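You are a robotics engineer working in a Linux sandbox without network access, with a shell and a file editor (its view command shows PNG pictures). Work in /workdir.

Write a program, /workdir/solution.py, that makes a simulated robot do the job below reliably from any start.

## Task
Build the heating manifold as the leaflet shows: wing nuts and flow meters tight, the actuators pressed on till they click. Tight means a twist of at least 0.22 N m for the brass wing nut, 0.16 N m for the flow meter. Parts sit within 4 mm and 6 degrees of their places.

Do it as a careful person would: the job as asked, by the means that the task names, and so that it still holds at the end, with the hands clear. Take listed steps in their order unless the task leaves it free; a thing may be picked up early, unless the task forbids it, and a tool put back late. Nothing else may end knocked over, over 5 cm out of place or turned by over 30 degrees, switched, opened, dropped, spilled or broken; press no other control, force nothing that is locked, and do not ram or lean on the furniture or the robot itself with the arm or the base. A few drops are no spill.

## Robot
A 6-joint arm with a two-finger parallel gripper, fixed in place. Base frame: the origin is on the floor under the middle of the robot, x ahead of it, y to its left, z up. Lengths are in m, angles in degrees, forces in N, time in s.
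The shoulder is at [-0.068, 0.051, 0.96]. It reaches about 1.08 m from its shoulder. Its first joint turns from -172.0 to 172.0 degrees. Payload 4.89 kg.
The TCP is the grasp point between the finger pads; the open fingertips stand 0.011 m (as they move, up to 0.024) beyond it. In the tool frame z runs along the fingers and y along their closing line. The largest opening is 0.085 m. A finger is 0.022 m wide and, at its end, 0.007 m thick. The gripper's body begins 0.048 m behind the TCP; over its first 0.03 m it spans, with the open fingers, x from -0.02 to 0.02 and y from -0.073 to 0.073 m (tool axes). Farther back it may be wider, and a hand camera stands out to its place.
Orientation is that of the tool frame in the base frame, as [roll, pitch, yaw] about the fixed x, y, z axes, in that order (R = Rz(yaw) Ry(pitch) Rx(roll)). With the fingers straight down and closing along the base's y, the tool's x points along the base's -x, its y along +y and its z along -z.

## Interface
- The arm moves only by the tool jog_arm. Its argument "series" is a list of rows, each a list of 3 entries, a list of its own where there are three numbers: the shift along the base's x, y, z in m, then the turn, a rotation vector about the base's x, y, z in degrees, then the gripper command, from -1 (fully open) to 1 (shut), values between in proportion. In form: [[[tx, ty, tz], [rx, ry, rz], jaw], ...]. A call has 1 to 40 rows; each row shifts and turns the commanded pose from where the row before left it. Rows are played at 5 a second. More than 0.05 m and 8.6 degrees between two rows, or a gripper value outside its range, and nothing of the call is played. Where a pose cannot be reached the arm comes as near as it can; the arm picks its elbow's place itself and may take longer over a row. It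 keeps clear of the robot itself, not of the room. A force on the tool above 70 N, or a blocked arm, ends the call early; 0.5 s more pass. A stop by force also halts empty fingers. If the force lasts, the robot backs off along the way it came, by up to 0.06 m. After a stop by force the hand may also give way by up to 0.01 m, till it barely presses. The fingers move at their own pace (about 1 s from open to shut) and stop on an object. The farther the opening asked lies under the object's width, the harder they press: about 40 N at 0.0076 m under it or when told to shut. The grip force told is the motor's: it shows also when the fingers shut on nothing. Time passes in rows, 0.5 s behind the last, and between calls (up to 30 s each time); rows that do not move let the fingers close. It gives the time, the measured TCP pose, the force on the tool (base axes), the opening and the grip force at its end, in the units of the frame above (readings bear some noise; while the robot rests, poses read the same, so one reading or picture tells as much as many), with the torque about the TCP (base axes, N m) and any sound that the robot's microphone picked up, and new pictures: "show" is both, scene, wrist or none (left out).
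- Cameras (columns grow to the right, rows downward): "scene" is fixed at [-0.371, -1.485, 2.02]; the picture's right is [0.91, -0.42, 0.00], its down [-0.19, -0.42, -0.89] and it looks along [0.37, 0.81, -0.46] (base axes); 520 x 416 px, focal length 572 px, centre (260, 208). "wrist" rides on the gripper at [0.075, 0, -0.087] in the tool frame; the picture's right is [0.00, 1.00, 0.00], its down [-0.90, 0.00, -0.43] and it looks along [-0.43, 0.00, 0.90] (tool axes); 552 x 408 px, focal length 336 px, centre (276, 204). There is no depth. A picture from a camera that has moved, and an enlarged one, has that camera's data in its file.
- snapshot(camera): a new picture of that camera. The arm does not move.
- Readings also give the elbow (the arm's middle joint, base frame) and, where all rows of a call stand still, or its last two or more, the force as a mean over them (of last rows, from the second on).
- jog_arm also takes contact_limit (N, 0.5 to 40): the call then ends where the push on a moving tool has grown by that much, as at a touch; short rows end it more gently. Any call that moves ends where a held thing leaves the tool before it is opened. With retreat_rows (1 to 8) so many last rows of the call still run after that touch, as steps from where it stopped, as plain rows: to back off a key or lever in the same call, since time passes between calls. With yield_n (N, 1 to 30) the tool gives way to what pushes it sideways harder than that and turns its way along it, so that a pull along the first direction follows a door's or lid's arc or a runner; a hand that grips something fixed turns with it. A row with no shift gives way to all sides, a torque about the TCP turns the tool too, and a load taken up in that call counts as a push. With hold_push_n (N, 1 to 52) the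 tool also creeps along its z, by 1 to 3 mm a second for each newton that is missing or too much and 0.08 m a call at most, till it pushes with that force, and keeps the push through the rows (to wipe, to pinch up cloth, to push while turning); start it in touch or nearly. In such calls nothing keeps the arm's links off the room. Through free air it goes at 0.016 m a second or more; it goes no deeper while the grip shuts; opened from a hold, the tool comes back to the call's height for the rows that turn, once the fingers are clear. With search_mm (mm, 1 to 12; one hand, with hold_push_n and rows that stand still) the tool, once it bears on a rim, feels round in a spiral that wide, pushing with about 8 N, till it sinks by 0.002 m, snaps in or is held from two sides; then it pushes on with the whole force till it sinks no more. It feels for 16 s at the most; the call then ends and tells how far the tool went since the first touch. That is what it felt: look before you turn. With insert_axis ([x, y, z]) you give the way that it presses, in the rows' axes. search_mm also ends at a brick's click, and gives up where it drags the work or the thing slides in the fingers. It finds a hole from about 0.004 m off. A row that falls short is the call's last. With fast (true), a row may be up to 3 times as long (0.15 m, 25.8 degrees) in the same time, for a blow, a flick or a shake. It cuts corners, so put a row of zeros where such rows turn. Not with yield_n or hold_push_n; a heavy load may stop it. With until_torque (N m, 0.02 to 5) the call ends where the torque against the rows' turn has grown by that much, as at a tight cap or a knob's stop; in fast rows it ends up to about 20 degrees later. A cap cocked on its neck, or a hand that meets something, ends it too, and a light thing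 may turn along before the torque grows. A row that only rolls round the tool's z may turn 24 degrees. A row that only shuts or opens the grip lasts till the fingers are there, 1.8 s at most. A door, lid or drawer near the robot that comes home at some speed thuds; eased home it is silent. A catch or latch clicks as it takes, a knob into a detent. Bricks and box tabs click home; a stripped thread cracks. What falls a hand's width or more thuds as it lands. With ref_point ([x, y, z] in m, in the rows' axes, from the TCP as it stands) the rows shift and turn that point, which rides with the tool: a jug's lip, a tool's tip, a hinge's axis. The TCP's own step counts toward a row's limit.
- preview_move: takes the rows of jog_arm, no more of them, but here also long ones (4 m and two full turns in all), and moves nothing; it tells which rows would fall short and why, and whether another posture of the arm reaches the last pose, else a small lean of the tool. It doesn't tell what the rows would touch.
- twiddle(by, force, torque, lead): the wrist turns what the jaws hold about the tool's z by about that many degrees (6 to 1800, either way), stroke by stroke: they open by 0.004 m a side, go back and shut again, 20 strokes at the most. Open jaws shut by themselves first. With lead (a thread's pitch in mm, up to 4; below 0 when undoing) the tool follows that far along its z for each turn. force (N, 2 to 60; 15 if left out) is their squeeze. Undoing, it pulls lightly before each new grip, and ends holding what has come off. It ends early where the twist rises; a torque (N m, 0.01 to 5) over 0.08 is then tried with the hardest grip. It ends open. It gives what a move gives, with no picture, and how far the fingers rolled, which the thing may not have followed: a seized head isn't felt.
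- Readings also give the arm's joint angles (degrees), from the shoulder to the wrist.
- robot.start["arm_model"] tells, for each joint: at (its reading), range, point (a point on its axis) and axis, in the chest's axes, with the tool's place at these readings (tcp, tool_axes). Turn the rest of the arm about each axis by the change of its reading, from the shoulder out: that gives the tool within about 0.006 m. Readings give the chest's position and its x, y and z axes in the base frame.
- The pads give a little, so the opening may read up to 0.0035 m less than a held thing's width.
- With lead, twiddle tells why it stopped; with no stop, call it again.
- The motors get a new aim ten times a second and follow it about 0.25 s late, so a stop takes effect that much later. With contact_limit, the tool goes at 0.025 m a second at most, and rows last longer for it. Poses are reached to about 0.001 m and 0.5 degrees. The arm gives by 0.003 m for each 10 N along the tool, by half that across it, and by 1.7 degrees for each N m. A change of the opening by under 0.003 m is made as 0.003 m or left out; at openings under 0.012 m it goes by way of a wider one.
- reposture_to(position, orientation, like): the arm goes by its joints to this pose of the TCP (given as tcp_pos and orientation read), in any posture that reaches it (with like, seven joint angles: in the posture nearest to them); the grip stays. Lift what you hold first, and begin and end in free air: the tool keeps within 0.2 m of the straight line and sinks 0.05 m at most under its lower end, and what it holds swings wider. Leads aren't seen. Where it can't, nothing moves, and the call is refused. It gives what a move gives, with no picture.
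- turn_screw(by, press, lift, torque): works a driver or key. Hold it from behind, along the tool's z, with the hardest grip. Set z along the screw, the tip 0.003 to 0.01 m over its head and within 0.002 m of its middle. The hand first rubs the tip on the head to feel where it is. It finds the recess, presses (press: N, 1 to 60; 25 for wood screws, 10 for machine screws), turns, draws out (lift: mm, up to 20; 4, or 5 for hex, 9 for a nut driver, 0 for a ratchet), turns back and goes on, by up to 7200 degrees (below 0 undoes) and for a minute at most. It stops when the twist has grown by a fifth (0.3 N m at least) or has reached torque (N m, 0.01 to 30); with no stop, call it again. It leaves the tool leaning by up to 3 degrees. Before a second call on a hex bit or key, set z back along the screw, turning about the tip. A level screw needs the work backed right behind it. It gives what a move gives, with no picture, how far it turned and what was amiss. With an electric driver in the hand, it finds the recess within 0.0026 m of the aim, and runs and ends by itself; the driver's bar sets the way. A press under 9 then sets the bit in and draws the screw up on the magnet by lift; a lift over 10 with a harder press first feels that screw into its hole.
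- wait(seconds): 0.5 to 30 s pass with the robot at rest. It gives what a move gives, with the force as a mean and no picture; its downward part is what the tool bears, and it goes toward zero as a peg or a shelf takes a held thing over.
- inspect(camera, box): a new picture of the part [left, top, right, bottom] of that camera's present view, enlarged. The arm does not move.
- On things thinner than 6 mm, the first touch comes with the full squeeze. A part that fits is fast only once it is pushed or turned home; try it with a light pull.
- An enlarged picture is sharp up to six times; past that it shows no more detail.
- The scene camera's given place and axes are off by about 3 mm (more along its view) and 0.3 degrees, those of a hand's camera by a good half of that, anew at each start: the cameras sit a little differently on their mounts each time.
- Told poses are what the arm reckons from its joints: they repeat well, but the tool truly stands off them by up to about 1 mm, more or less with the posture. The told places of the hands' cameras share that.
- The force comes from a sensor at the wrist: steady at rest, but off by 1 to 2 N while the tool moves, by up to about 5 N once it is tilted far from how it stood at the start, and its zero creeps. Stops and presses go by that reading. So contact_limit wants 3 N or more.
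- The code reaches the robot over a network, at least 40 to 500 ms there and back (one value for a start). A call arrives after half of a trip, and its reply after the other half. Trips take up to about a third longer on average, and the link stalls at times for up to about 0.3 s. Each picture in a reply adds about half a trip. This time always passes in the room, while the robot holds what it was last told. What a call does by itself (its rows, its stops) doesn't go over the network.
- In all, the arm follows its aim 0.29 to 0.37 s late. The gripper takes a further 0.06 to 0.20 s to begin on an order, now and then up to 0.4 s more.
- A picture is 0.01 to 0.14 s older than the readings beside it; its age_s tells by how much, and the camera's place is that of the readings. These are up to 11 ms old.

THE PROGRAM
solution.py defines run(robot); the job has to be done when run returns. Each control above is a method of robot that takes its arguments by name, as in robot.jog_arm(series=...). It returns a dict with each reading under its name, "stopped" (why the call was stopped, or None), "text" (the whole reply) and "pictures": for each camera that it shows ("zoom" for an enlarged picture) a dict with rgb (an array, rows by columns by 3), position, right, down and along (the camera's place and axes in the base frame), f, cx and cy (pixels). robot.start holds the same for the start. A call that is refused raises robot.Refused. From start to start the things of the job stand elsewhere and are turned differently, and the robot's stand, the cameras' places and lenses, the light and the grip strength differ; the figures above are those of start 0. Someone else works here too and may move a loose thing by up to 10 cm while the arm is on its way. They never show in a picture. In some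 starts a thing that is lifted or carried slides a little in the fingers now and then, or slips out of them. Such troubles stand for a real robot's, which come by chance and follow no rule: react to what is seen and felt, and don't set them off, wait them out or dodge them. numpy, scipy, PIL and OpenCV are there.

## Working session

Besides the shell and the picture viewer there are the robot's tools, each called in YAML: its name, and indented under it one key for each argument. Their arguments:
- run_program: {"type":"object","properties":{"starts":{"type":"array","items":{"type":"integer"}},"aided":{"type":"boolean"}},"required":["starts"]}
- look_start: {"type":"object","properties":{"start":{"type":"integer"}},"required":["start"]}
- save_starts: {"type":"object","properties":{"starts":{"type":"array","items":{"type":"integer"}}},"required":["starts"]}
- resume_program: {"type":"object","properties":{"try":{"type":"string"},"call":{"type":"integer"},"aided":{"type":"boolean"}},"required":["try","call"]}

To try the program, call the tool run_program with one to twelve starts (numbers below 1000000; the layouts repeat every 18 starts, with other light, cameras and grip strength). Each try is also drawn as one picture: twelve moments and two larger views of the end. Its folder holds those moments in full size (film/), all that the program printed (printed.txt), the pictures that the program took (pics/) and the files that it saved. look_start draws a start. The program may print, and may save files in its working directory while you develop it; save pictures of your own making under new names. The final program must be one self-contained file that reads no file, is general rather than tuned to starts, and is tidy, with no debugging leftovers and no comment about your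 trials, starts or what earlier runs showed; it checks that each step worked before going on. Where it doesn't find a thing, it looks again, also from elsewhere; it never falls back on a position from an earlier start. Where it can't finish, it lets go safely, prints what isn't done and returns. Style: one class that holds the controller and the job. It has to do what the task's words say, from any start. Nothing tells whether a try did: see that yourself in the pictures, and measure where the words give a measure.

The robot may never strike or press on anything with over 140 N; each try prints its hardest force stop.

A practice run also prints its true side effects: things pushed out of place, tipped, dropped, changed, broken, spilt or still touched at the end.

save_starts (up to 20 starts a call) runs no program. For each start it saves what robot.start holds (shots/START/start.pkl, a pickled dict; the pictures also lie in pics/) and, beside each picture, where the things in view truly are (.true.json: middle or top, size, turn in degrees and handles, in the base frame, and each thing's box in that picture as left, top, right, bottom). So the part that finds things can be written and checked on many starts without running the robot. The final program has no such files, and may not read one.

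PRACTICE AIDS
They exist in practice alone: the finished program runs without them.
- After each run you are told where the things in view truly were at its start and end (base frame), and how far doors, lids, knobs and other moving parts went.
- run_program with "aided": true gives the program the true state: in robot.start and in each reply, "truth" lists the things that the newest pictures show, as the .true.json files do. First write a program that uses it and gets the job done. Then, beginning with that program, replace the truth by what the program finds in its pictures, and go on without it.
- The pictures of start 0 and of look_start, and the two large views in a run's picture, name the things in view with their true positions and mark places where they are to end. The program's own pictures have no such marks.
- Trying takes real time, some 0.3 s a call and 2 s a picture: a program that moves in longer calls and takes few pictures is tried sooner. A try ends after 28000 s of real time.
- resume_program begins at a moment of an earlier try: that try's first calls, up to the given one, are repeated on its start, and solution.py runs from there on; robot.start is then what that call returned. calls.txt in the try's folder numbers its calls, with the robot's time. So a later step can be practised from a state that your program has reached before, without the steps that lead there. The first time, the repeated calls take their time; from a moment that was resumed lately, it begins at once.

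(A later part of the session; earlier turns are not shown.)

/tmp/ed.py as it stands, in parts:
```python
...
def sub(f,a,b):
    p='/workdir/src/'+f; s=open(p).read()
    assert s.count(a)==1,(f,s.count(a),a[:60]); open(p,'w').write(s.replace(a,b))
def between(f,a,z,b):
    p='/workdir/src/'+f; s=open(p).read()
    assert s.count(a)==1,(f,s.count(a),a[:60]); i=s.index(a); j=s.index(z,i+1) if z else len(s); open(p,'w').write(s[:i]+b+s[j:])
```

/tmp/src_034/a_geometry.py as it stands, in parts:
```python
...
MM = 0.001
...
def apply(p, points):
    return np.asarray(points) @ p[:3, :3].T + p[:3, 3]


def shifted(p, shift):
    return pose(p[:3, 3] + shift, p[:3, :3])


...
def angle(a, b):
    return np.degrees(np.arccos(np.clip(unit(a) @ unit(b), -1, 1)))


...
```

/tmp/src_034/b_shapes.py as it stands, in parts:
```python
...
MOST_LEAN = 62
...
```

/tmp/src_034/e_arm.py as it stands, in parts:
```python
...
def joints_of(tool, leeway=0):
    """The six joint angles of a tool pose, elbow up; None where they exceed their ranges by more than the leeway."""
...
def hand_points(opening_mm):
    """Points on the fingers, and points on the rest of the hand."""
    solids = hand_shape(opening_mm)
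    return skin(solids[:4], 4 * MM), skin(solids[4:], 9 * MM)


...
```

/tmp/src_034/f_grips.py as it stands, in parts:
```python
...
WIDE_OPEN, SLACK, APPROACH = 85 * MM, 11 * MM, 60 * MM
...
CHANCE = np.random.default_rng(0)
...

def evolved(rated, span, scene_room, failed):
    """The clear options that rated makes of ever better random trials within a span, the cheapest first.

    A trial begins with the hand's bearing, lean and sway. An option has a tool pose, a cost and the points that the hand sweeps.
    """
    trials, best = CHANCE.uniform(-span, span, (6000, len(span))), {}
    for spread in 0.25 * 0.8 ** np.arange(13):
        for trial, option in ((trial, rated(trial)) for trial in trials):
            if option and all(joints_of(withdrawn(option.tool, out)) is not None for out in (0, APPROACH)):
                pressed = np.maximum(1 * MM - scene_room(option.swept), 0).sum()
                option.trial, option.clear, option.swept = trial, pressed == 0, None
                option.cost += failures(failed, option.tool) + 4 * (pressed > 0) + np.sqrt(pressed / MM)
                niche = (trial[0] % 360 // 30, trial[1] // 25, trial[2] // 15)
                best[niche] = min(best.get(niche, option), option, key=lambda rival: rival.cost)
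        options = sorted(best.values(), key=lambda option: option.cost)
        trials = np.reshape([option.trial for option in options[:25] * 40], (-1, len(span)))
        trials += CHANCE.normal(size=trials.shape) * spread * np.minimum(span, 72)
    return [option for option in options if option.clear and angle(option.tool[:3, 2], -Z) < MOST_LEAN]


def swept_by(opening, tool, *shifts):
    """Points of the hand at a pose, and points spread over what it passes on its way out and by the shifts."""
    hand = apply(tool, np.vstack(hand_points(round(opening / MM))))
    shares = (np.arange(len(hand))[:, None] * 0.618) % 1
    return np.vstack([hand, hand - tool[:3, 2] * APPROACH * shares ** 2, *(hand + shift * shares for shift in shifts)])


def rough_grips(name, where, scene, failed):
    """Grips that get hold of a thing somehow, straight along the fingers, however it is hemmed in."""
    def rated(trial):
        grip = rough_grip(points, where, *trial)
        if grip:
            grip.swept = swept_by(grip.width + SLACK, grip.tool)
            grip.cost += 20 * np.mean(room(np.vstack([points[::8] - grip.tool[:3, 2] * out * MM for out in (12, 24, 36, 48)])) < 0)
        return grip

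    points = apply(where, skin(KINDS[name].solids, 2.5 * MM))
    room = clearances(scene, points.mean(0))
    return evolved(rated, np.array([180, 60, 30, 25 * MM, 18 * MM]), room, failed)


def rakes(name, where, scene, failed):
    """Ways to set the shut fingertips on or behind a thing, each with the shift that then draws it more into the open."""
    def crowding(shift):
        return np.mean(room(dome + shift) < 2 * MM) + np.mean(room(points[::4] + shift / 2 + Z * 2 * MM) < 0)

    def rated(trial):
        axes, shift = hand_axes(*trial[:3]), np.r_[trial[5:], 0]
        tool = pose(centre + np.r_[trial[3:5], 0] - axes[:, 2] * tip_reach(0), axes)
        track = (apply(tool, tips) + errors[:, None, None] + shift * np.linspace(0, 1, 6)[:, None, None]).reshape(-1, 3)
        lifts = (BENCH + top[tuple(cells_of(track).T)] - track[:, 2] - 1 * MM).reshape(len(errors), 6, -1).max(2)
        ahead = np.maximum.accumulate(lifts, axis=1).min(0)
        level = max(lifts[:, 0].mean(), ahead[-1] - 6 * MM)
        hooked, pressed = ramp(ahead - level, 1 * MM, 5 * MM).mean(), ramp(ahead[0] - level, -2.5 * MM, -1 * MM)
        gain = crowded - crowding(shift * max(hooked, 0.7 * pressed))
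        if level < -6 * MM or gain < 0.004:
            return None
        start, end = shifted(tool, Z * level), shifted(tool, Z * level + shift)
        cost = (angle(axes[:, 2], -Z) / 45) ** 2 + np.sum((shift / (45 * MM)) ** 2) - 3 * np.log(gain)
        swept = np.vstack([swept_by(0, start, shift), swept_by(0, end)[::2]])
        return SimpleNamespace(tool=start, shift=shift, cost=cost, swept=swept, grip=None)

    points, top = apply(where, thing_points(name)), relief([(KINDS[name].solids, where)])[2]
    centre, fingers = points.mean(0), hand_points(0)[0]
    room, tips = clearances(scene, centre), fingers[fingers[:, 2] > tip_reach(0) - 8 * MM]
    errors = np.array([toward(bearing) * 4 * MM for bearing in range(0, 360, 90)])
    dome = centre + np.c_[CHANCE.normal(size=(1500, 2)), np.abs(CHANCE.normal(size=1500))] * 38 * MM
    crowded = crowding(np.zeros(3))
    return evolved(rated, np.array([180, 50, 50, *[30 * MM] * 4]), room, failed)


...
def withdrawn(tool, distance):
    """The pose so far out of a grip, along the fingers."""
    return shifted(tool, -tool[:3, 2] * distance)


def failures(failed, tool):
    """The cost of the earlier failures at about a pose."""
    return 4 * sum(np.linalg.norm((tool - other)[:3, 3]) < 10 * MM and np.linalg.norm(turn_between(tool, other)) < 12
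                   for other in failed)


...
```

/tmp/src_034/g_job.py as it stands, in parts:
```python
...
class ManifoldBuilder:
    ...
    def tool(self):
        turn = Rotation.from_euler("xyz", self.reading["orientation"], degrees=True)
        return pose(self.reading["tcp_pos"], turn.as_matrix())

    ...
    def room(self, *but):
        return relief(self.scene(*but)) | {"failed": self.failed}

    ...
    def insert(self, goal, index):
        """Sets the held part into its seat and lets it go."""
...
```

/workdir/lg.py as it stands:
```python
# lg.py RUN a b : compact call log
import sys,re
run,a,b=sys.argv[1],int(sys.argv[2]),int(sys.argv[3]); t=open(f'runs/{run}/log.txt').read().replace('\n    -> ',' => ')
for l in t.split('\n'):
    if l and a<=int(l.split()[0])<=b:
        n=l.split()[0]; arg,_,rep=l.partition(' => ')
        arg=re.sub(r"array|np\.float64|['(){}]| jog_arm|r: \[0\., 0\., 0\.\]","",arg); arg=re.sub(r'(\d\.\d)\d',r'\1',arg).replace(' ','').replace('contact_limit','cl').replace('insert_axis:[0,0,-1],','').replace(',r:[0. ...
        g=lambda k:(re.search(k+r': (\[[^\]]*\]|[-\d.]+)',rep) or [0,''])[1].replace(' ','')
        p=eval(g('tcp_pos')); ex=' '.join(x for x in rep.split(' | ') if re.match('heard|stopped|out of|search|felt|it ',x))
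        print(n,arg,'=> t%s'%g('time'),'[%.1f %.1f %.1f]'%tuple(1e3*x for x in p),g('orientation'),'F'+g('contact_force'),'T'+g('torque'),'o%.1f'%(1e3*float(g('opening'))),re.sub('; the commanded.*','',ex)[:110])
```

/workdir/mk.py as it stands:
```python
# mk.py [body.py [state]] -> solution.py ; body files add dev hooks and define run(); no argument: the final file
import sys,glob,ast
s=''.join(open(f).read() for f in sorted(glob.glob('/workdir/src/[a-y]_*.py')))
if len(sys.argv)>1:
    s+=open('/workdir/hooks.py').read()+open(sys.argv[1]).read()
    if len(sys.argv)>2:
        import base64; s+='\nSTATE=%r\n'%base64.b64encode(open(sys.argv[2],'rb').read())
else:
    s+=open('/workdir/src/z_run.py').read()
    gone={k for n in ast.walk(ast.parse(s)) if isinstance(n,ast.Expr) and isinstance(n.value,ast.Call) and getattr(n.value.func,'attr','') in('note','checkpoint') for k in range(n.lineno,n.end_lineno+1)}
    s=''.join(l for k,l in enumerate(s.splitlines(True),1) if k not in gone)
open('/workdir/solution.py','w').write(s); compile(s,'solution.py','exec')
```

```bash
cd /workdir && sed -n 451,909p src/g_job.py; cat src/z_run.py
```

```text
        pairs = [(np.linalg.norm(middle_of(other.name, other.pose) - middle_of(name, thing.pose)), thing, other)
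                 for thing in things for other in self.loose() if other is not thing]
        for distance, thing, other in sorted(pairs, key=lambda pair: pair[0]):
            move = distance < 0.12 and self.move_aside(other, thing.pose[:3, 3])
            if move and np.linalg.norm(move.goal[:2, 3] - other.pose[:2, 3]) > 0.05:
                return other, move
        raise Trouble(f"no {name} can be taken")

    # handling

    def holding(self):
        return abs(self.reading["opening"] - self.grip.width) < 4 * MM

    def lose(self, thing, why):
        """The trouble of a thing that is not as it was thought to be, and has to be found anew."""
        self.forget(thing)
        return Trouble(why)

    def unseat(self, thing, why):
        """The trouble of a part that has to be taken out of its seat and set in anew."""
        thing.pose = pose(shifted(self.seat_of(thing.name, thing.seat), Z * STEPS[thing.name].rest)[:3, 3], thing.pose[:3, :3])
        thing.seat, thing.turned = None, 0.0
        return Trouble(why)

    def aim(self, thing, grip):
        """The pose for a grip, by a close look at the thing; None if that calls for a new plan."""
        view, others = self.look(), self.scene(thing)
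        if sighting(view, thing.name, thing.pose, others)[0] < 0.6:
            return grip.tool
        where, support = fit_resting([view], thing.name, thing.pose, others)
        for bearing in range(0, 360, 60) if support < 0.4 else ():
            found = fit_resting([view], thing.name, shifted(thing.pose, toward(bearing) * 8 * MM), others)
            where, support = found if found[1] > support else (where, support)
        likeness = sighting(view, thing.name, where, others)[1]
        self.note("hover", thing.name, support, 1.0, likeness, (where - thing.pose)[:3, 3] / MM, turn_between(thing.pose, where)[2], view=view, things=[(thing.name, where)])
        if support < (0.2 if len(self.failed) > 1 else 0.3) or likeness < 0.2:
            raise self.lose(thing, f"the {thing.name} is not where it was")
        tool, thing.pose = where @ inverse(thing.pose) @ grip.tool, where
        near = np.linalg.norm(tool[:3, 3] - grip.tool[:3, 3]) < 4 * MM and np.linalg.norm(turn_between(grip.tool, tool)) < 10
        return tool if near and joints_of(tool, 1) is not None else None

    def is_turned_over(self, clamp, tool):
        """Feels the height of a clamp's back, since it looks much the same either way up. Tells whether it was mistaken."""
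        entry, opening = self.tool, self.opening
        self.set_fingers(0.0)
        self.glide(tool, contact_limit=4)
        legs_up = apply(self.tool, hand_points(0)[0])[:, 2].min() < BENCH + 14 * MM
        self.note("felt", (apply(self.tool, hand_points(0)[0])[:, 2].min() - BENCH) / MM, clamp.pose[2, 2])
        self.glide(entry)
        self.set_fingers(opening)
        mistaken, clamp.upset = legs_up != (clamp.pose[2, 2] < 0), False
        if mistaken:
            clamp.pose = clamp.pose @ KINDS["clamp"].rests[2]
        return mistaken

    def pick_up(self, thing, grip):
        """Takes a thing and lifts it, by feel. Tells False, with nothing done, if it calls for a new plan."""
        def check(well, why):
            if not well:
                self.held = None
                self.set_fingers(grip.width + SLACK)
                self.glide(entry)
                raise self.lose(thing, why)

        entry = (withdrawn if grip.rough else backed)(grip.tool, APPROACH)
        self.failed.append(grip.tool)
        self.travel(entry, grip.width + SLACK)
        tool = grip.tool if grip.rough else self.aim(thing, grip)
        unsure = thing.name == "clamp" and thing.upset and not grip.rough and abs(thing.pose[2, 2]) > 0.95
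        if tool is None or unsure and self.is_turned_over(thing, tool):
            self.failed.pop()
            return False
        self.glide(shifted(tool, -Z * 5 * MM * grip.skims), contact_limit=4 if grip.skims else 6)
        check(np.linalg.norm(tool[:3, 3] - self.tool[:3, 3]) < (3 + grip.skims + 2 * grip.rough) * MM, f"the fingers met something by the {thing.name}")
        if grip.skims:
            self.nudge(Z * 0.8 * MM)
        self.grip, self.opening = grip, 0.0
        view = self.look()
        if grip.rough and self.reading["opening"] > 2 * MM:
            grip.width = self.reading["opening"]
        check(self.holding(), f"the fingers missed the {thing.name}")
        miss = inverse(self.tool) @ tool
        self.held, self.downward = thing, -self.tool[2, :3]
        self.inside = self.sighted = pose(miss[:3, 3] * (1, 0, 1), spin(Y, turn_between(np.eye(4), miss)[1])) @ grip.inside
        self.fit_held(view, lifted=False)
        check(self.lift(entry), f"the {thing.name} is caught")
        self.failed.pop()
        return True

    def lift(self, entry):
        """Draws the thing just taken clear of its neighbours and raises it. Tells whether it came free."""
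        if self.grip.rough:
            return not self.glide(entry, contact_limit=15) or not self.holding()
        load = apply(self.inside, thing_points(self.held.name))
        self.glide(way_out(relief(self.scene()), self.tool, self.grip.width, load), contact_limit=15)
        stopped = self.glide(backed(self.tool, LOW - 4 * MM), contact_limit=15)
        return self.height_over(self.held.pose) > 15 * MM or not stopped

    def fit_held(self, view, lifted=True):
        """Corrects where the held thing sits in the hand.

        One picture tells distance badly, so a lifted thing is compared with how it looked when it was taken,
        and a shift across the line of sight is put down to a slide downward.
        """
        if self.grip.rough:
            return
        pinch, solids = self.grip.pinch, KINDS[self.held.name].solids
        sight = unit(apply(self.sighted, pinch) - self.mount[:3, 3])
        across, downs = unit(np.cross(Y, sight)), np.array([self.downward, -view.tool[2, :3]])
        ways = np.array([4 * across, Y, (4 if self.held.name == "clamp" else 0.01) * sight]) @ view.tool[:3, :3].T
        starts = [shifted(self.sighted, down * slide) for down in downs for slide in (4 * MM, 8 * MM, 13 * MM) if lifted]
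        fits = [fit([view], solids, view.tool @ start, ways, (), self.scene(), (4, 3, 2, 1, 0.5)) for start in [self.sighted, *starts]]
        where, support = max(fits, key=lambda found: found[1] + 0.04 * (found is fits[0]))
        where = inverse(view.tool) @ where
        shift = (where - self.sighted)[:3, 3]
        self.note("inhand" if lifted else "taken", self.held.name, support, np.array([across, Y, sight]) @ shift / MM, view=view, things=[(self.held.name, view.tool @ where)])
        if support < 0.15:
            return
        slid = lifted and abs(shift @ across) > 1.2 * MM
        leeway = 0.7 ** 2 * np.eye(3) + 4 ** 2 * downs.T @ downs * slid
        blur = 0.3 ** 2 * np.eye(3) + 10 ** 2 * np.outer(sight, sight)
        change = leeway @ np.linalg.solve(leeway + blur, shift)
        self.inside, self.sighted = shifted(self.inside, change), shifted(self.sighted, change) if lifted else where

    def height_over(self, goal):
        """How high the held thing is over a pose. It must still be in the hand."""
        if not self.holding():
            raise Trouble(f"the {self.held.name} has left the hand")
        return (self.tool @ self.inside)[2, 3] - goal[2, 3]

    def hover(self, goal, height):
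        """Brings the held thing so high over a goal and sees how it lies in the hand. Gives the view."""
        self.travel(shifted(goal, Z * height) @ inverse(self.inside))
        view = self.look()
        self.height_over(goal)
        self.fit_held(view)
        return view

    def lower(self, goal, height, push=0):
        """Lines the held thing up so high over a goal, lets it down till it touches, and presses it with so many N."""
        self.settle_at(shifted(goal, Z * height) @ inverse(self.inside))
        idle = self.force[2]
        self.play(line(self.tool, shifted(goal, -Z * 6 * MM) @ inverse(self.inside), 3.5 * MM),
                  contact_limit=8 if self.held.name in BARS else 4)
        for rows in (3, 10, 10, 10, 10) if push else ():
            before = self.height_over(goal)
            self.pause(rows, hold_push_n=max(idle + push + rows / 3 - 1, 1), insert_axis=[0, 0, -1])
            if self.height_over(goal) > before - 2 * MM or self.height_over(goal) < 1.5 * MM:
                break

    def let_go(self, where):
        self.set_fingers(self.grip.width + SLACK)
        self.held.pose, self.held.stray, self.held = where, False, None
        self.back_off(APPROACH)

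    def put_down(self, goal):
        """Lets the held thing go at a goal on the bench."""
        sag = SAG * self.grip.rough
        self.failed.append(goal @ inverse(self.inside))
        self.hover(goal, 25 * MM + sag)
        self.lower(goal, 5 * MM + sag)
        self.note("put", self.held.name, self.height_over(goal) / MM)
        if self.height_over(goal) > 9 * MM + sag:
            raise Trouble(f"the {self.held.name} did not come down where it should")
        self.let_go(goal)
        self.failed.pop()

    def feel_in(self, goal, rim):
        """Taps the held part down wherever its seat most likely is, until it sinks in. Tells whether it did.

        Where the rim is too low to be told by height alone, the first tap is set on it on purpose.
        """
        shallow, taps = rim < 9 * MM, np.zeros((0, 3))
        aim, top = 4.5 * MM * flat(self.tool[:3, 1]) * shallow, rim + 2 * MM
        for _ in range(14):
            self.lower(shifted(goal, aim), top + 3 * MM, push=6)
            height = self.height_over(goal)
            taps = np.vstack([taps, (self.tool @ self.inside - goal)[:3, 3]])
            top = taps[:, 2].max()
            sunk = taps[:, 2] < (top - 0.62 * rim if shallow else 6 * MM)
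            self.note("%.1f,%.1f:%.1f" % tuple(taps[-1] / MM), end=" ")
            if height > rim + 7 * MM:
                raise Trouble(f"the {self.held.name} stands on something")
            if height < -6 * MM or sunk[-1]:
                return height > -6 * MM
            self.nudge(Z * (top + 5 * MM - height))
            aim = likeliest_offset(taps, sunk)
        return False

    def insert(self, goal, index):
        """Sets the held part into its seat and lets it go."""
        thing, step = self.held, STEPS[self.held.name]
        base = self.all_of(step.base)[0]
        place, rim = inverse(base.pose) @ goal, step.rim - step.rest
        self.clicked = False
        self.failed.append(goal @ inverse(self.inside))
        for attempt in range(3):
            view = self.hover(base.pose @ place, rim + (80 if thing.name in BARS else 24) * MM)
            if self.fit_base(view, thing, (base.pose @ place)[:3, 3]) < 0.2 and attempt == 0:
                self.find_manifold()
                continue
            goal = base.pose @ place
            if self.feel_in(goal, rim):
                self.note("in", thing.name)
                thing.seat = index
                self.let_go(goal)
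                return
            self.note("AGAIN", thing.name)
            self.glide(shifted(self.tool, Z * (rim + 20 * MM - self.height_over(goal))))
        raise Trouble(f"the {thing.name} did not go into its seat")

    def true_up(self, bar):
        """Measures, from just over it, where a bar has come to lie in its slots."""
        view = self.look()
        x, y, _ = bar.pose[:3, :3].T
        where, support = fit([view], KINDS[bar.name].solids, bar.pose, (3 * x, 0.5 * y), (0.2 * Z,), self.scene(bar), (4, 2, 1, 0.5))
        self.note("true_up", bar.name, support, (inverse(bar.pose) @ where)[:3, 3] / MM, view=view, things=[(bar.name, where)])
        if support > 0.3:
            bar.pose = where

    def confirm(self, thing):
        """Checks, from just over it, that a part has stayed in its seat."""
        view = self.look()
        in_sight, likeness = sighting(view, thing.name, thing.pose, self.scene(thing))
        self.note("confirm", thing.name, in_sight, likeness, fit_resting([view], thing.name, thing.pose, self.scene(thing), (2, 1, 0.5))[1], view=view, things=[(thing.name, thing.pose)])
        if in_sight > 0.5 and likeness < 0.25:
            raise self.lose(thing, f"the {thing.name} is not in its seat")

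    # fastening

    def pinch_pose(self, thing, roll):
        """The tool pose that pinches a nut or a meter from above, at that angle of the last joint."""
        thread = THREADS[thing.name]
        return from_above(thing.pose[:3, 3] + Z * (thread.tips + tip_reach(thread.width)), roll)

    def straddle(self, thing, first):
        """Lowers the open fingers round a nut or a meter in its seat; those of a nut face its wing tips."""
        def lined_up():
            wings = heading(self.pinch_pose(thing, first)[:3, 1]) - heading(thing.pose[:3, 0])
            return self.pinch_pose(thing, first + (wings % 180 if thing.name == "nut" else 0))

        self.travel(shifted(lined_up(), Z * APPROACH), THREADS[thing.name].width + SLACK)
        view = self.look()
        self.fit_base(view, thing, thing.pose[:3, 3])
        fits = [fit_resting([view], thing.name, start, self.scene(thing), (3, 2, 1, 0.5))
                for start in turned(thing.pose, 20)[:9 if thing.name == "nut" else 1]]
        where, support = max(fits, key=lambda found: found[1])
        self.note("on top", thing.name, support, (where - thing.pose)[:3, 3] / MM, turn_between(thing.pose, where)[2], view=view, things=[(thing.name, where)])
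        if support < 0.15:
            raise self.lose(thing, f"the {thing.name} is not in its seat")
        thing.pose = pose((where[:3, 3] + thing.pose[:3, 3]) / 2, where[:3, :3])
        if np.linalg.norm(turn_between(self.tool, lined_up())) > 20:
            self.glide(shifted(lined_up(), Z * APPROACH))
        if self.glide(lined_up(), contact_limit=6):
            raise Trouble(f"the fingers met something by the {thing.name}")

    def twirl(self, degrees, pace, sink=0.0):
        """Poses that first give way to the sideways force, then turn the hand clockwise by so many degrees a row."""
        start = shifted(self.tool, flat(self.force) * 0.1 * MM * (np.linalg.norm(flat(self.force)) > 2))
        return [pose(start[:3, 3] - Z * sink * share, spin(Z, -degrees * share) @ start[:3, :3])
                for share in np.linspace(0, 1, int(np.ceil(abs(degrees) / pace)) + 1)]

    def new_pinch(self, thing, back):
        """Opens, turns the wrist back by so many degrees and pinches again."""
        width, tools = THREADS[thing.name].width, self.twirl(-back, 23)
        self.opening = 0.0
        self.play(tools + tools[-1:] * 3, [width + SLACK] * (len(tools) + 2) + [0.0])
        self.note("p%.1f/%.0f" % (self.reading["opening"] / MM, np.linalg.norm(flat(self.force))), end=" ")
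        if abs(self.reading["opening"] - width) > 2.5 * MM:
            self.set_fingers(width + SLACK)
            raise Trouble(f"the fingers missed the {thing.name}")

    def stroke(self, thing, degrees, pace, **options):
        """Turns the pinched thing on, following its thread. Tells whether the robot stopped early."""
        def sink(turn):
            return STEPS[thing.name].rest * np.ptp(np.minimum(1, (thing.turned + np.array([0, turn])) / THREADS[thing.name].degrees))

        start = self.roll
        stopped = self.play(self.twirl(degrees, pace, sink(degrees)), **options)
        thing.pose = pose(thing.pose[:3, 3] - Z * sink(self.roll - start), spin(Z, start - self.roll) @ thing.pose[:3, :3])
        thing.turned += self.roll - start
        return stopped

    def screw_in(self, thing):
        """Runs a nut or a meter down in long strokes, then tightens it in short ones until the wrist feels its twist."""
        thread = THREADS[thing.name]
        lowest = shifted(self.pinch_pose(thing, 0), -Z * STEPS[thing.name].rest)[:3, 3]
        first, last = roll_window(relief(self.scene(thing)), lowest, thread.width + SLACK)
        stride = 180 if thing.name == "nut" else last - first
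        self.note("window", first, last)
        self.straddle(thing, first)
        zero, snug_at, felt = self.reading["torque"][2], None, 0
        self.new_pinch(thing, 0)
        while felt < 2:
            if thing.turned > 2 * thread.degrees:
                self.set_fingers(thread.width + SLACK)
                raise self.unseat(thing, f"the {thing.name} does not get tight")
            if self.roll > (first + stride if snug_at is None else last) - 5:
                self.new_pinch(thing, stride)
            if snug_at is None:
                degrees = max(first + stride - self.roll, 5)
                far = thing.turned + degrees < thread.degrees - 240
                if self.stroke(thing, degrees, 23 if far else 11, until_torque=0.1):
                    snug_at = thing.turned
                    self.note("snug", round(snug_at), self.reading["stopped"][17:40], end=" | ")
                self.note("s%.0f" % np.linalg.norm(flat(self.force)), end=" ")
            else:
                self.stroke(thing, 4, 2)
                twist = self.reading["torque"][2] - zero
                self.note("t", twist, end=" ")
                felt += twist > thread.twist
                if twist < 0.08 and thing.turned > snug_at + 20:
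                    snug_at = None
        self.note("tight", round(thing.turned), (self.tool[:3, 3] - lowest) / MM)
        self.set_fingers(thread.width + SLACK)
        self.back_off(70 * MM)

    def press_on(self, thing):
        """Presses an actuator down by its cap, ever harder, until it clicks."""
        home = self.seat_of(thing.name, thing.seat)
        cap = home[:3, 3] + Z * (56 * MM + tip_reach(0))
        first, last = roll_window(relief(self.scene(thing)), cap, 0)
        now = np.clip(self.roll, first, last)
        if not self.clicked:
            self.travel(from_above(cap + Z * 25 * MM, now), 0.0)
            self.glide(from_above(cap - Z * 4 * MM, now), contact_limit=4)
            self.note("cap", (self.tool[:3, 3] - cap) / MM)
            if abs(self.tool[2, 3] - cap[2] - 1 * MM) > 3 * MM:
                raise self.unseat(thing, "the actuator does not sit on its adapter")
            for force in (25, 40, 52, 52):
                if not self.clicked:
                    self.pause(5, hold_push_n=force)
            self.note("pressed", force, (self.tool[:3, 3] - cap) / MM, self.reading.get("heard"), self.clicked)
            self.back_off()
        if not self.clicked:
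            raise self.unseat(thing, "the actuator did not click")
        thing.pose, self.clicked = home, False

    # the job

    def seated(self, name, index):
        return next((thing for thing in self.all_of(name) if thing.seat == index), None)

    def shift(self, thing, move):
        """Moves a loose part to another place on the bench."""
        if self.pick_up(thing, move.grip):
            self.put_down(move.goal)
            if move.drops:
                self.forget(thing)
                self.review([thing.name], middle_of(thing.name, move.goal))

    def rake(self, thing, way):
        """Draws a part that no grip gets hold of toward the open, with the shut fingertips."""
        self.failed.append(way.tool)
        self.travel(withdrawn(way.tool, APPROACH))
        push = {"hold_push_n": max(self.force[2] + 6, 1), "insert_axis": [0, 0, -1]}
        touches = self.glide(shifted(way.tool, -Z * 5 * MM), contact_limit=4)
        self.note("rake", touches, (self.tool - way.tool)[:3, 3] / MM, way.shift / MM, self.force)
        if np.linalg.norm((self.tool - way.tool)[:3, 3]) < 7 * MM:
            stroke = line(self.tool, shifted(self.tool, way.shift), 3 * MM)
            self.play([self.tool] * 4 + stroke, contact_limit=20, **(push if touches else {}))
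            self.note("raked", (self.tool - way.tool)[:3, 3] / MM, self.force)
        self.glide(withdrawn(self.tool, APPROACH), contact_limit=15)
        self.forget(thing)
        self.review([thing.name], middle_of(thing.name, thing.pose) + way.shift / 2)

    def install(self, name, index):
        """Fills one seat and fastens what is in it."""
        for _ in range(7):
            if self.seated(name, index):
                break
            thing, move, final = self.plan(name, index)
            self.note("plan", name, index, thing.name, "final" if final else "DRAG" if not move.grip else "ROUGH" if move.grip.rough else "STOPOVER", round(angle((move.grip or move).tool[:3, 2], -Z)), move.cost)
            if not final:
                (self.shift if move.grip else self.rake)(thing, move)
            elif self.pick_up(thing, move.grip):
                self.insert(move.goal, index)
        thing = self.seated(name, index)
        if thing is None:
            raise Trouble(f"no {name} got to its seat")
        if name in THREADS:
            self.screw_in(thing)
        elif name == "actuator":
            self.press_on(thing)
        elif name in BARS:
            self.true_up(thing)
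        else:
            self.confirm(thing)
        thing.done = True

    def free_hand(self):
        """Draws the hand clear, and puts what it still holds down as that lay before."""
        thing = self.held
        self.back_off(LOW if thing else APPROACH)
        if thing and self.holding():
            stops, maps = self.stopovers(thing, grounded(thing.name, thing.pose)), self.room()
            stops = [*stops, thing.pose] if thing.stray else [thing.pose, *stops]
            self.put_down(min(stops, key=lambda at: round(
                min(narrowness(maps, shifted(at, Z * 2 * MM) @ inverse(self.inside), self.grip.width), 99))))
        self.forget(thing)
        self.held = None

    def clear_site(self):
        """Moves away the parts that the manifold would shut in."""
        for _ in range(8):
            moves = ((thing, self.move_aside(thing, self.frame.pose[:3, 3])) for thing in self.shut_in())
            thing, move = next((pair for pair in moves if pair[1]), (None, None))
            if not move:
                return
            self.note("aside", thing.name, round(angle(move.grip.tool[:3, 2], -Z)), move.cost)
            self.shift(thing, move)

    def persist(self, names, action):
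        """Does an action with the named parts; after a trouble it frees the hand, looks again and starts over."""
        troubles, self.failed = collections.Counter(), []
        while True:
            try:
                if troubles:
                    self.free_hand()
                    place = flat(self.tool[:3, 3]) + Z * (BENCH + 20 * MM)
                    self.find_manifold()
                    self.review(names, place)
                action()
                self.checkpoint()
                return
            except Trouble as trouble:
                self.note("TROUBLE", trouble)
                self.checkpoint()
                troubles[str(trouble)] += 1
                if troubles[str(trouble)] >= 4 or sum(troubles.values()) >= 10:
                    raise

    def open_seats(self):
        return [(name, index) for name, step in STEPS.items() for index in range(len(step.places))
                if not (self.seated(name, index) and self.seated(name, index).done)]

    def build(self):
        self.survey()
        self.checkpoint()
        self.persist(STEPS, self.clear_site)
        for name, index in self.open_seats():
            self.persist([name], functools.partial(self.install, name, index))
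        self.inspect()

    def inspect(self):
        """Takes the hand well away, and tells of any part that does not show in its seat."""
        views = self.views_of((self.spot(0, 0) + Z * 0.06, turn, 70, 0.4) for turn in (-40, 40))
        for thing in self.assembly():
            sights = [sighting(view, thing.name, thing.pose, self.scene(thing)) for view in views]
            self.note("end", thing.name, np.array(sights).ravel(), end=" | ")
            if all(in_sight > 0.5 and likeness < 0.25 for in_sight, likeness in sights):
                print(f"The {thing.name} does not show in its seat.")

    def give_up(self, trouble):
        """Lets go of what the hand holds, takes the hand away and tells what is left."""
        for retreat in (self.free_hand, self.free_hand, lambda: self.back_off(0.15)):
            with contextlib.suppress(Trouble):
                retreat()
        print(f"Stopped: {trouble}. Not done:", ", ".join(f"{name} {index + 1}" for name, index in self.open_seats()))


def run(robot):
    builder = ManifoldBuilder(robot)
    try:
        builder.build()
    except Exception as trouble:
        builder.give_up(trouble)
```

```bash
cd /workdir && cp -r src /tmp/src_034 && cat /tmp/ed.py && cat /tmp/t2.py && cat res.sh && cat body4.py && cat body.py && cat hooks.py
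```

```text
import sys
def sub(f,a,b):
    p='/workdir/src/'+f; s=open(p).read()
    assert s.count(a)==1,(f,s.count(a),a[:60]); open(p,'w').write(s.replace(a,b))
def between(f,a,z,b):
    p='/workdir/src/'+f; s=open(p).read()
    assert s.count(a)==1,(f,s.count(a),a[:60]); i=s.index(a); j=s.index(z,i+1) if z else len(s); open(p,'w').write(s[:i]+b+s[j:])
import sys,time; sys.path.insert(0,'/workdir')
from st import *
for a in sys.argv[1:]:
    run,n,name=a.split(':'); b=builder(run,int(n)); t=max(b.loose([name])[::-1],key=lambda t:t.stray); F=inverse(b.frame.pose); t0=time.time()
    print(a,(apply(F,middle_of(name,t.pose))*1e3).round(),(F@t.pose)[:3,2].round(2)); G=rough_grips(name,t.pose,b.scene(t),[]); print(' grips',len(G),'%.0fs'%(time.time()-t0)); t0=time.time()
    R=rakes(name,t.pose,b.scene(t),[]); maps=b.room(); print(' rakes',len(R),'%.0fs'%(time.time()-t0))
    for g in R[:4]:
        T=F@g.tool; print('  %.1f'%g.cost,g.trial[:3].round(),'z',T[:3,2].round(2),'y',T[:3,1].round(2),'tip',(apply(T,Z*tip_reach(0))*1e3).round(),'shift',(F[:3,:3]@g.shift*1e3).round(),is_clear(maps,withdrawn(g.tool,APPROACH),0))
# res.sh RUN state name : build a resume program that installs one part
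(cat body4.py; echo "WHAT='$3'") > /tmp/body5.py; python3 mk.py /tmp/body5.py runs/$1/state$2.pkl
def run(robot):
    b=Dev(robot)
    try:
        name,index=next((n,i) for n,i in b.open_seats() if n==WHAT)
        b.install(name,index); print("DONE")
    except Exception as e:
        import traceback; b.out.write(traceback.format_exc()); b.out.flush(); print('EXC',repr(e)[:150])
def run(robot):
    b=Dev(robot)
    try: b.build(); print('DONE')
    except Exception as e:
        import traceback; b.out.write(traceback.format_exc()); b.out.flush(); print('EXC',repr(e)[:150])

import pickle,base64,time
np.set_printoptions(precision=2,suppress=True,linewidth=170)
NAMES={'manifold frame':'frame','flow bar':'flow bar','return bar':'return bar','bar clamp':'clamp','lock ring':'ring','brass wing nut':'nut','flow meter':'meter','valve actuator':'actuator'}
class Spy:
    def __init__(s,r): s.r=r; s.n=0; s.start=r.start; s.Refused=r.Refused; s.log=open('log.txt','w')
    def __getattr__(s,k):
        f=getattr(s.r,k)
        def g(**a):
            s.n+=1; out=f(**a)
            rows=a.get('series'); b={k:v for k,v in a.items() if k!='series'}
            if rows: b['rows']=len(rows); b['d']=np.sum([r[0] for r in rows],0)*1e3; b['r']=np.sum([r[1] for r in rows],0); b['jaw']=round(rows[-1][2],2)
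            s.log.write(f"{s.n} {k} {b}\n    -> "+' | '.join(l for l in out['text'].split('\n') if not l.startswith(('chest','elbow')))+'\n'); s.log.flush()
            return out
        return g
def dump_view(v,name):
    cv2.imwrite(name+'.png',v.rgb[:,:,::-1])
    pickle.dump(dict(tool=v.tool,pose=v.pose,f=v.f,centre=v.centre,rgb=v.rgb,opening=v.opening,bench=v.bench),open(name+'.pkl','wb'))
def overlay(v,items,name,others=()):
    im=(255*(v.rgb[:,:,::-1]/255.)**.8).astype(np.uint8)
    for solids,where in items:
        if any(s.colour in v.maps for s in solids):
            for p in outline(v,solids,where,others,count=700)[1]: im[min(int(p[1]),im.shape[0]-1),min(int(p[0]),im.shape[1]-1)]=(0,255,0)
    cv2.imwrite(name+'.png',im[::-1,::-1])
class Dev(ManifoldBuilder):
    def __init__(s,robot):
        super().__init__(Spy(robot)); s.out=open('notes.txt','w')
        if 'STATE' in globals():
            s.__dict__.update(pickle.loads(base64.b64decode(STATE))); s.reading=robot.start; s.robot.n=s.calls
            for t in s.things: t.__dict__.setdefault('upset',True); t.__dict__.setdefault('stray',t.name in SMALL and t.seat is None and not is_down(t.name,t.pose))
    def view_of(s,picture,*a,**k):
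        v=super().view_of(picture,*a,**k); v.opening=s.reading['opening']; v.bench=s.bench_colour; v.n=s.robot.n
        pickle.dump(dict(tool=v.tool,pose=v.pose,f=v.f,centre=v.centre,rgb=v.rgb,opening=v.opening,bench=v.bench,scene=[(t.name,t.pose,t.seat) for t in s.things if t is not s.held],truth=s.reading.get('truth'),held=s.held and (s.held.name,s.inside,s.grip,s.downward,s.sighted)),open('v%03d.pkl'%s.robot.n,'wb')); return v
    def survey(s):
        if s.area is None: super().survey()
    def clear_site(s):
        if 'STATE' not in globals(): super().clear_site()
    def checkpoint(s):
        s.calls=s.robot.n
        pickle.dump({k:v for k,v in s.__dict__.items() if k not in('robot','reading','out','rng')},open('state%03d.pkl'%s.robot.n,'wb'))
    def note(s,*a,view=None,things=(),solids=None,end='\n'):
        f=lambda x:'%.2f'%x if isinstance(x,float) else np.array2string(x,precision=1,suppress_small=True) if isinstance(x,np.ndarray) else str(x)
        line=('%d t%d '%(s.robot.n,s.reading['time']) if end=='\n' else '')+' '.join(map(f,a)); s.out.write(line+end); s.out.flush()
        if a[0] in ('GAVEUP',): print(line[:90])
        if view is not None and s.reading.get('truth'):
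            items=things or [('frame',s.frame.pose)]
            if things and s.held: items=[(s.held.name,view.tool@s.inside)]
            for n,w in items:
                c=apply(w,KINDS[n].corners); c=(c.min(0)+c.max(0))/2 if 'bar' not in n else None
                c=middle_of(n,w)
                d=[np.array(q['centre'])-c for q in s.reading['truth'] if NAMES.get(q['name'])==n]
                if d: s.out.write('      truth-est %s %s\n'%(n,(min(d,key=np.linalg.norm)*1e3).round(1)))
        if view is not None: overlay(view,solids or [(KINDS[n].solids,w) for n,w in things],('b%03d' if solids else 'o%03d')%view.n)
```

```bash
cd /workdir && export OMP_NUM_THREADS=1 OPENBLAS_NUM_THREADS=1 && python3 - <<'E'
import sys; sys.path.insert(0,'/tmp')
from ed import *
between('f_grips.py','def evolved(','def rough_grips(','''def evolved(rated, span, failed):
    """The clear options that rated makes of ever better random trials within a span, the cheapest first.

    A trial begins with the hand's bearing, lean and sway. An option has a tool pose, a cost and the room that it lacks.
    """
    trials, best = CHANCE.uniform(-span, span, (6000, len(span))), {}
    for spread in 0.25 * 0.8 ** np.arange(13):
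        for trial, option in ((trial, rated(trial)) for trial in trials):
            if option:
                option.trial = trial
                option.cost += failures(failed, option.tool) + 4 * (option.lack > 0) + np.sqrt(option.lack / MM)
                niche = (trial[0] % 360 // 30, trial[1] // 25, trial[2] // 15)
                best[niche] = min(best.get(niche, option), option, key=lambda rival: rival.cost)
        options = sorted(best.values(), key=lambda option: option.cost)
        trials = np.reshape([option.trial for option in options[:25] * 40], (-1, len(span)))
        trials += CHANCE.normal(size=trials.shape) * spread * np.minimum(span, 72)
    return [option for option in options if not option.lack and angle(option.tool[:3, 2], -Z) < MOST_LEAN]


def can_enter(tool):
    return all(joints_of(withdrawn(tool, out)) is not None for out in (0, APPROACH))


def lack_of_room(room, opening, tool, *shifts):
    """The room that the hand's points lack in all: at a pose, on their way out of it and along the shifts."""
    lack = 0.0
    for points, margin in zip(hand_points(round(opening / MM)), (1 * MM, 3 * MM)):
        points, shares = apply(tool, points), (np.arange(len(points))[:, None] * 0.618) % 1
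        ways = [0, -tool[:3, 2] * APPROACH * shares ** 2, *(shift * shares for shift in shifts)]
        lack += np.maximum(margin - room(np.vstack([points + way for way in ways])), 0).sum()
    return lack


''')
sub('f_grips.py','''        if grip:
            grip.swept = swept_by(grip.width + SLACK, grip.tool)
            grip.cost += 20 * np.mean(room(np.vstack([points[::8] - grip.tool[:3, 2] * out * MM for out in (12, 24, 36, 48)])) < 0)
        return grip
''','''        if not grip or not can_enter(grip.tool):
            return None
        drawn_out = np.vstack([points[::8] - grip.tool[:3, 2] * out * MM for out in (12, 24, 36, 48)])
        grip.cost += 20 * np.mean(room(drawn_out) < 0)
        grip.lack = lack_of_room(room, grip.width + SLACK, grip.tool)
        return grip
''')
sub('f_grips.py','25 * MM, 18 * MM]), room, failed)','25 * MM, 18 * MM]), failed)')
sub('f_grips.py','*[30 * MM] * 4]), room, failed)','*[30 * MM] * 4]), failed)')
between('f_grips.py','''        if level < -6 * MM or gain < 0.004:''','''    points, top = apply(where''','''        start, end = shifted(tool, Z * level), shifted(tool, Z * level + shift)
        if level < -6 * MM or gain < 0.004 or not can_enter(start):
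            return None
        cost = (angle(axes[:, 2], -Z) / 45) ** 2 + np.sum((shift / (45 * MM)) ** 2) - 3 * np.log(gain)
        lack = lack_of_room(room, 0, start, shift) + lack_of_room(room, 0, end) / 2
        return SimpleNamespace(tool=start, shift=shift, cost=cost, lack=lack, grip=None)

''')
E
cat st.py | head -30; python3 mk.py body.py; timeout 560 python3 /tmp/t2.py 031_start42:527:meter 031_start38:578:ring 032_start36:1178:ring
```

```text
from dev import *
exec(open('src/g_job.py').read())
def builder(run,n):
    b=ManifoldBuilder(SimpleNamespace(start={})); b.__dict__.update(pickle.load(open(f'runs/{run}/state{n:03d}.pkl','rb'))); b.note=lambda *a,**k:None
    for t in b.things:
        if not hasattr(t,'stray'): t.stray=t.name in SMALL and t.seat is None and not is_down(t.name,t.pose)
    return b
def show(b,t,m,final):
    if not m.grip: return 'RAKE %.1f'%m.cost
    g=m.grip; F=inverse(b.frame.pose); T=F@g.tool; E=m.goal@inverse(g.inside)
    return '%s %s w%.0f cost%.1f/%.1f lean%.0f->%.0f tip%s y%s goal tilt %.0f'%(t.name,'final' if final else 'ROUGH' if g.rough else 'drop' if m.drops else 'stop',g.width*1e3,g.cost,m.cost,angle(g.tool[:3,2],-Z),angle(E[:3,2],-Z),(apply(T,Z*tip_reach(g.width))*1e3).round(),T[:3,1].round(2),angle(m.goal[:3,2],Z))
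031_start42:527:meter [-108.    8.   18.] [-0.25 -0.97 -0.05]
 grips 0 12s
 rakes 22 17s
  9.4 [155.   8.  -3.] z [-0.15  0.01 -0.99] y [-0.33  0.94  0.06] tip [-106.    5.   31.] shift [47. -5.  0.] True
  9.4 [-67.  -3.   1.] z [-0.05  0.04 -1.  ] y [-0.37 -0.93 -0.02] tip [-94.   9.  31.] shift [56. -5.  0.] True
  9.5 [-67.  -5.  -0.] z [-0.08  0.03 -1.  ] y [-0.38 -0.93  0.  ] tip [-95.   9.  31.] shift [55. -6.  0.] True
  9.7 [148.   7.  -6.] z [-0.15  0.07 -0.99] y [-0.23  0.97  0.1 ] tip [-105.   11.   32.] shift [43. -2.  0.] True
031_start38:578:ring [-69.  70.  15.] [-0.27 -0.02  0.96]
 grips 0 7s
 rakes 19 14s
  6.4 [84. -1. -1.] z [ 0.03 -0.   -1.  ] y [0.77 0.64 0.02] tip [-72.  97.  24.] shift [-9. 49.  0.] True
  6.4 [78. -2.  3.] z [-0.03 -0.06 -1.  ] y [ 0.83  0.55 -0.06] tip [-77.  91.  24.] shift [-8. 46.  0.] True
  6.4 [82.  0. -2.] z [ 0.03  0.03 -1.  ] y [0.8  0.6  0.04] tip [-72.  96.  24.] shift [-8. 46.  0.] True
  6.4 [22. -8.  8.] z [-0.18 -0.07 -0.98] y [ 0.92 -0.38 -0.14] tip [-72.  93.  24.] shift [ 6. 50.  0.] True
032_start36:1178:ring [-111.   13.   14.] [ 0.07 -0.03  1.  ]
 grips 0 8s
 rakes 7 14s
  7.7 [-135.  -24.  -15.] z [-0.29  0.37 -0.88] y [-0.96 -0.11  0.26] tip [-92.  18.  24.] shift [46. -2.  0.] True
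  7.7 [-134.  -24.  -15.] z [-0.28  0.38 -0.88] y [-0.96 -0.12  0.25] tip [-92.  19.  24.] shift [46. -1.  0.] True
  7.8 [-133.  -25.  -15.] z [-0.29  0.39 -0.88] y [-0.96 -0.14  0.26] tip [-91.  19.  24.] shift [46. -0.  0.] True
  7.8 [-134.  -25.  -15.] z [-0.29  0.39 -0.87] y [-0.96 -0.13  0.26] tip [-91.  19.  24.] shift [46. -2.  0.] True
```

```bash
cd /workdir && sh res.sh 031_start42 527 meter && grep -c "" solution.py && tail -c 200 solution.py | head -c 50
```

```text
2279
VuY2WUk5RKIqLqA06HlFKUKEsASwBoBWgISwCFlGgKh5RSlChL
```

resume_program:
  try: "031_start42"
  call: 527

```text
start 42: the program ran to its end; ended at 2085 s after 194 calls; force stops 0; side effects: none; picture: runs/035_start42/film.png
truly, at the start (base frame, m): manifold frame middle [0.541, 0.541, 0.785], turned -45.0 degrees; flow bar middle [0.4, 0.367, 0.78], turned -42.0 degrees; return bar middle [0.452, 0.425, 0.78], turned -42.0 degrees; bar clamp middle [0.631, 0.251, 0.75], turned -46.0 degrees; bar clamp middle [0.751, 0.263, 0.75], turned -53.0 degrees; lock ring middle [0.196, 0.751, 0.747], turned 138.0 degrees; lock ring middle [0.232, 0.519, 0.747], turned 3.0 degrees; lock ring middle [0.389, 0.933, 0.747], turned -122.0 degrees; lock ring middle [0.145, 0.869, 0.747], turned -137.0 degrees; brass wing nut middle [0.64, 0.363, 0.748], turned 37.0 degrees; brass wing nut middle [0.731, 0.355, 0.748], turned 153.0 degrees; flow meter middle [0.117, 0.709, 0.752], turned -16.0 degrees; valve actuator middle [0.922, 0.247, 0.761], turned 97.0 degrees; flow meter middle [0.239, 0.697, 0.752], turned -140.0 degrees; valve actuator middle [0.769, 0.452, 0.761], turned 145.0 degrees; flow meter middle [0.319, 0.614, 0.752], turned -145.0 degrees
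truly, at the end (base frame, m): manifold frame middle [0.541, 0.541, 0.785], turned -45.0 degrees; flow bar middle [0.562, 0.584, 0.794], turned -45.0 degrees; return bar middle [0.497, 0.52, 0.794], turned -45.0 degrees; bar clamp middle [0.446, 0.638, 0.809], turned 135.0 degrees; lock ring middle [0.196, 0.751, 0.747], turned 138.0 degrees; lock ring middle [0.232, 0.519, 0.747], turned 3.0 degrees; lock ring middle [0.389, 0.933, 0.747], turned -122.0 degrees; lock ring middle [0.145, 0.869, 0.747], turned -137.0 degrees; brass wing nut middle [0.446, 0.636, 0.83], turned -26.0 degrees; flow meter middle [0.117, 0.709, 0.752], turned -16.0 degrees; valve actuator middle [0.922, 0.247, 0.761], turned 97.0 degrees; flow meter middle [0.239, 0.697, 0.752], turned -140.0 degrees; flow meter middle [0.322, 0.609, 0.752], turned -72.0 degrees; valve actuator middle [0.855, 0.362, 0.761], turned 147.0 degrees; flow meter middle [0.472, 0.622, 0.758], turned -46.0 degrees; timber rest middle [0.439, 0.384, 0.75], turned -42.0 degrees
EXC Trouble('no meter got to its seat')
```

```bash
cd /workdir && grep -v "truth-est" runs/035_start42/notes.txt | cut -c1-230 | grep -E "plan|rake|STRAY|TROUBLE|hover|put|found" | head -50
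```

```text
527 t1471 plan meter 0 meter DRAG 4 9.25
529 t1504 rake True [-0.5 -0.8 -3.6] [ 30.8 -33.8   0. ] [ 0.4  0.  -1.5]
530 t1507 raked [  8.  -11.2  -4.8] [-1.4 -0.3 -1.8]
stock ring 0.70 1.0 | stock ring 0.63 1.0 | stock meter 0.79 0.98626083 | stock meter 0.59 0.8361038 | 555 t1557 STRAY meter 0.60 97 [-107.3    8.2   17.8]
555 t1557 plan meter 0 meter DRAG 16 10.16
557 t1589 rake True [ 4.  -3.9 16.2] [ 33.  -34.4   0. ] [-1.  -1.   0.1]
stock ring 0.58 1.0 | stock ring 0.66 1.0 | stock meter 0.75 0.9908951 | stock meter 0.58 0.8353025 | 582 t1639 STRAY meter 0.61 97 [-105.7    8.7   19.5]
582 t1639 plan meter 0 meter DRAG 6 8.41
584 t1675 rake True [-0.3 -0.6 -2. ] [ 20.6 -39.6   0. ] [-1.3 -0.1 -1. ]
585 t1679 raked [ 21.7 -37.   -5.3] [ 0.4 10.   6.1]
stock ring 0.58 1.0 | stock ring 0.66 1.0 | stock meter 0.76 0.98828185 | stock meter 0.61 0.84428626 | 610 t1731 STRAY meter 0.60 93 [-106.1    7.8   18.4]
610 t1731 plan meter 0 meter DRAG 5 8.89
612 t1761 rake False [-0.2 -0.1 -4.8] [ 32.5 -39.    0. ] [-0.9  0.5 -1.8]
613 t1766 raked [ 32.  -39.4  -4.2] [-2.9  1.9  2. ]
stock ring 0.58 1.0 | stock ring 0.66 1.0 | stock meter 0.74 0.9868562 | stock meter 0.58 0.84354275 | 638 t1818 STRAY meter 0.66 99 [-107.6    8.2   18.1]
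638 t1818 plan meter 0 meter DRAG 24 9.21
640 t1859 rake True [ 5.2 -1.4  7.3] [ 12.1 -16.8   0. ] [-0.2 -0.8 -1.7]
stock ring 0.62 1.0 | stock ring 0.66 1.0 | stock meter 0.75 0.9907526 | stock meter 0.57 0.8202883 | 665 t1912 STRAY meter 0.54 95 [-106.4    7.9   18. ]
665 t1912 plan meter 0 meter DRAG 12 10.41
667 t1947 rake True [ 0.4 -0.1 -0. ] [ 26.7 -32.5   0. ] [-1.1 -0.4 -1. ]
668 t1949 raked [ 6.2 -9.9 -5.1] [-1.5  1.2 -2. ]
stock ring 0.58 1.0 | stock ring 0.63 1.0 | stock meter 0.77 0.9905914 | stock meter 0.58 0.82079977 | 693 t2000 STRAY meter 0.61 97 [-105.4    7.8   18. ]
693 t2000 plan meter 0 meter DRAG 14 9.59
695 t2030 rake True [ 0.5 -0.7 -0.3] [ 21.7 -23.4   0. ] [-0.6 -0.2 -0.7]
696 t2033 raked [ 19.9 -22.6  -8.5] [-6.7  5.8  4.6]
stock ring 0.58 1.0 | stock ring 0.63 1.0 | stock meter 0.76 0.98540026 | stock meter 0.56 0.83320916 | 721 t2084 STRAY meter 0.63 98 [-105.9    7.9   18.8]
```

```bash
cd /workdir && export OMP_NUM_THREADS=1 OPENBLAS_NUM_THREADS=1 && python3 lg.py 035_start42 528 531 | cut -c1-420; python3 lg.py 035_start42 584 586 | cut -c1-420; python3 lg.py 035_start42 667 669 | cut -c1-420; ls runs/035_start42 | grep -E "^v5[45]" | tr '\n' ' '
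```

```text
528 n25,d:[-31.0,26.6,-79.6],r:[5.5,0.7,-161.5],jaw:1.0 => t1500.5 [475.7 614.5 854.4] [176.7,1.2,153.3] F[0.1,0.0,-1.5] T[-0.02,-0.01,0.04] o0.0 
529 cl:4,n3,d:[2.3,2.6,-64.0],r:[0.1,-0.2,0.0],jaw:1.0 => t1504.2 [477.5 616.3 791.7] [176.7,1.2,153.3] F[0.4,0.0,-1.5] T[-0.04,0.05,0.05] o0.0 stopped in row 3: the force on the tool changed by as much as was asked
530 cl:20,hold_push_n:4.5,n20,d:[30.7,-33.7,0.],jaw:1.0 => t1507.3 [486.0 605.9 790.5] [176.1,2.0,154.5] F[-1.4,-0.3,-1.8] T[0.04,-0.17,0.03] o0.0 stopped in row 13: the force on the tool changed by as much as was asked
531 cl:15,n3,d:[-3.6,-2.7,59.8],jaw:1.0 => t1510.4 [482.7 603.3 850.3] [176.0,1.7,154.3] F[-0.7,0.6,-2.4] T[-0.08,-0.13,0.01] o0.0 
584 cl:4,n3,d:[-2.6,4.8,-64.5],r:[0.,0.1,-0.1],jaw:1.0 => t1675.2 [478.1 614.3 795.2] [-180.0,-5.5,116.7] F[-1.3,-0.1,-1.0] T[-0.05,-0.07,0.02] o0.0 stopped in row 3: the force on the tool changed by as much as was asked
585 cl:20,hold_push_n:4.7,n19,d:[20.6,-39.6,0.],jaw:1.0 => t1679.7 [500.1 577.9 791.9] [-179.7,-5.3,116.3] F[0.4,10.0,6.1] T[-0.42,0.11,-0.1] o0.0 
586 cl:15,n3,d:[2.7,-4.8,59.7],jaw:1.0 => t1682.8 [502.2 570.8 848.1] [-179.6,-5.3,116.3] F[-0.2,0.6,-2.2] T[-0.07,0.0,0.03] o0.0 
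667 cl:4,n3,d:[-6.2,11.3,-63.4],r:[-0.1,0.1,0.0],jaw:1.0 => t1947.0 [474.3 620.3 795.7] [173.5,-10.1,149.3] F[-1.1,-0.4,-1.0] T[0.05,-0.15,0.0] o0.0 stopped in row 3: the force on the tool changed by as much as was asked
668 cl:20,hold_push_n:4.3,n19,d:[26.7,-32.4,0.],jaw:1.0 => t1949.9 [480.1 610.5 790.6] [173.4,-9.3,150.8] F[-1.5,1.2,-2.0] T[0.01,-0.09,0.08] o0.0 stopped in row 12: the force on the tool changed by as much as was asked
669 cl:15,n3,d:[5.0,-10.7,58.8],jaw:1.0 => t1953.0 [485.8 600.0 849.5] [173.3,-9.7,150.4] F[-1.2,-0.1,-2.1] T[0.05,-0.12,-0.01] o0.0 
v541.pkl v543.pkl v545.pkl v547.pkl v549.pkl v551.pkl v553.pkl v555.pkl 
```

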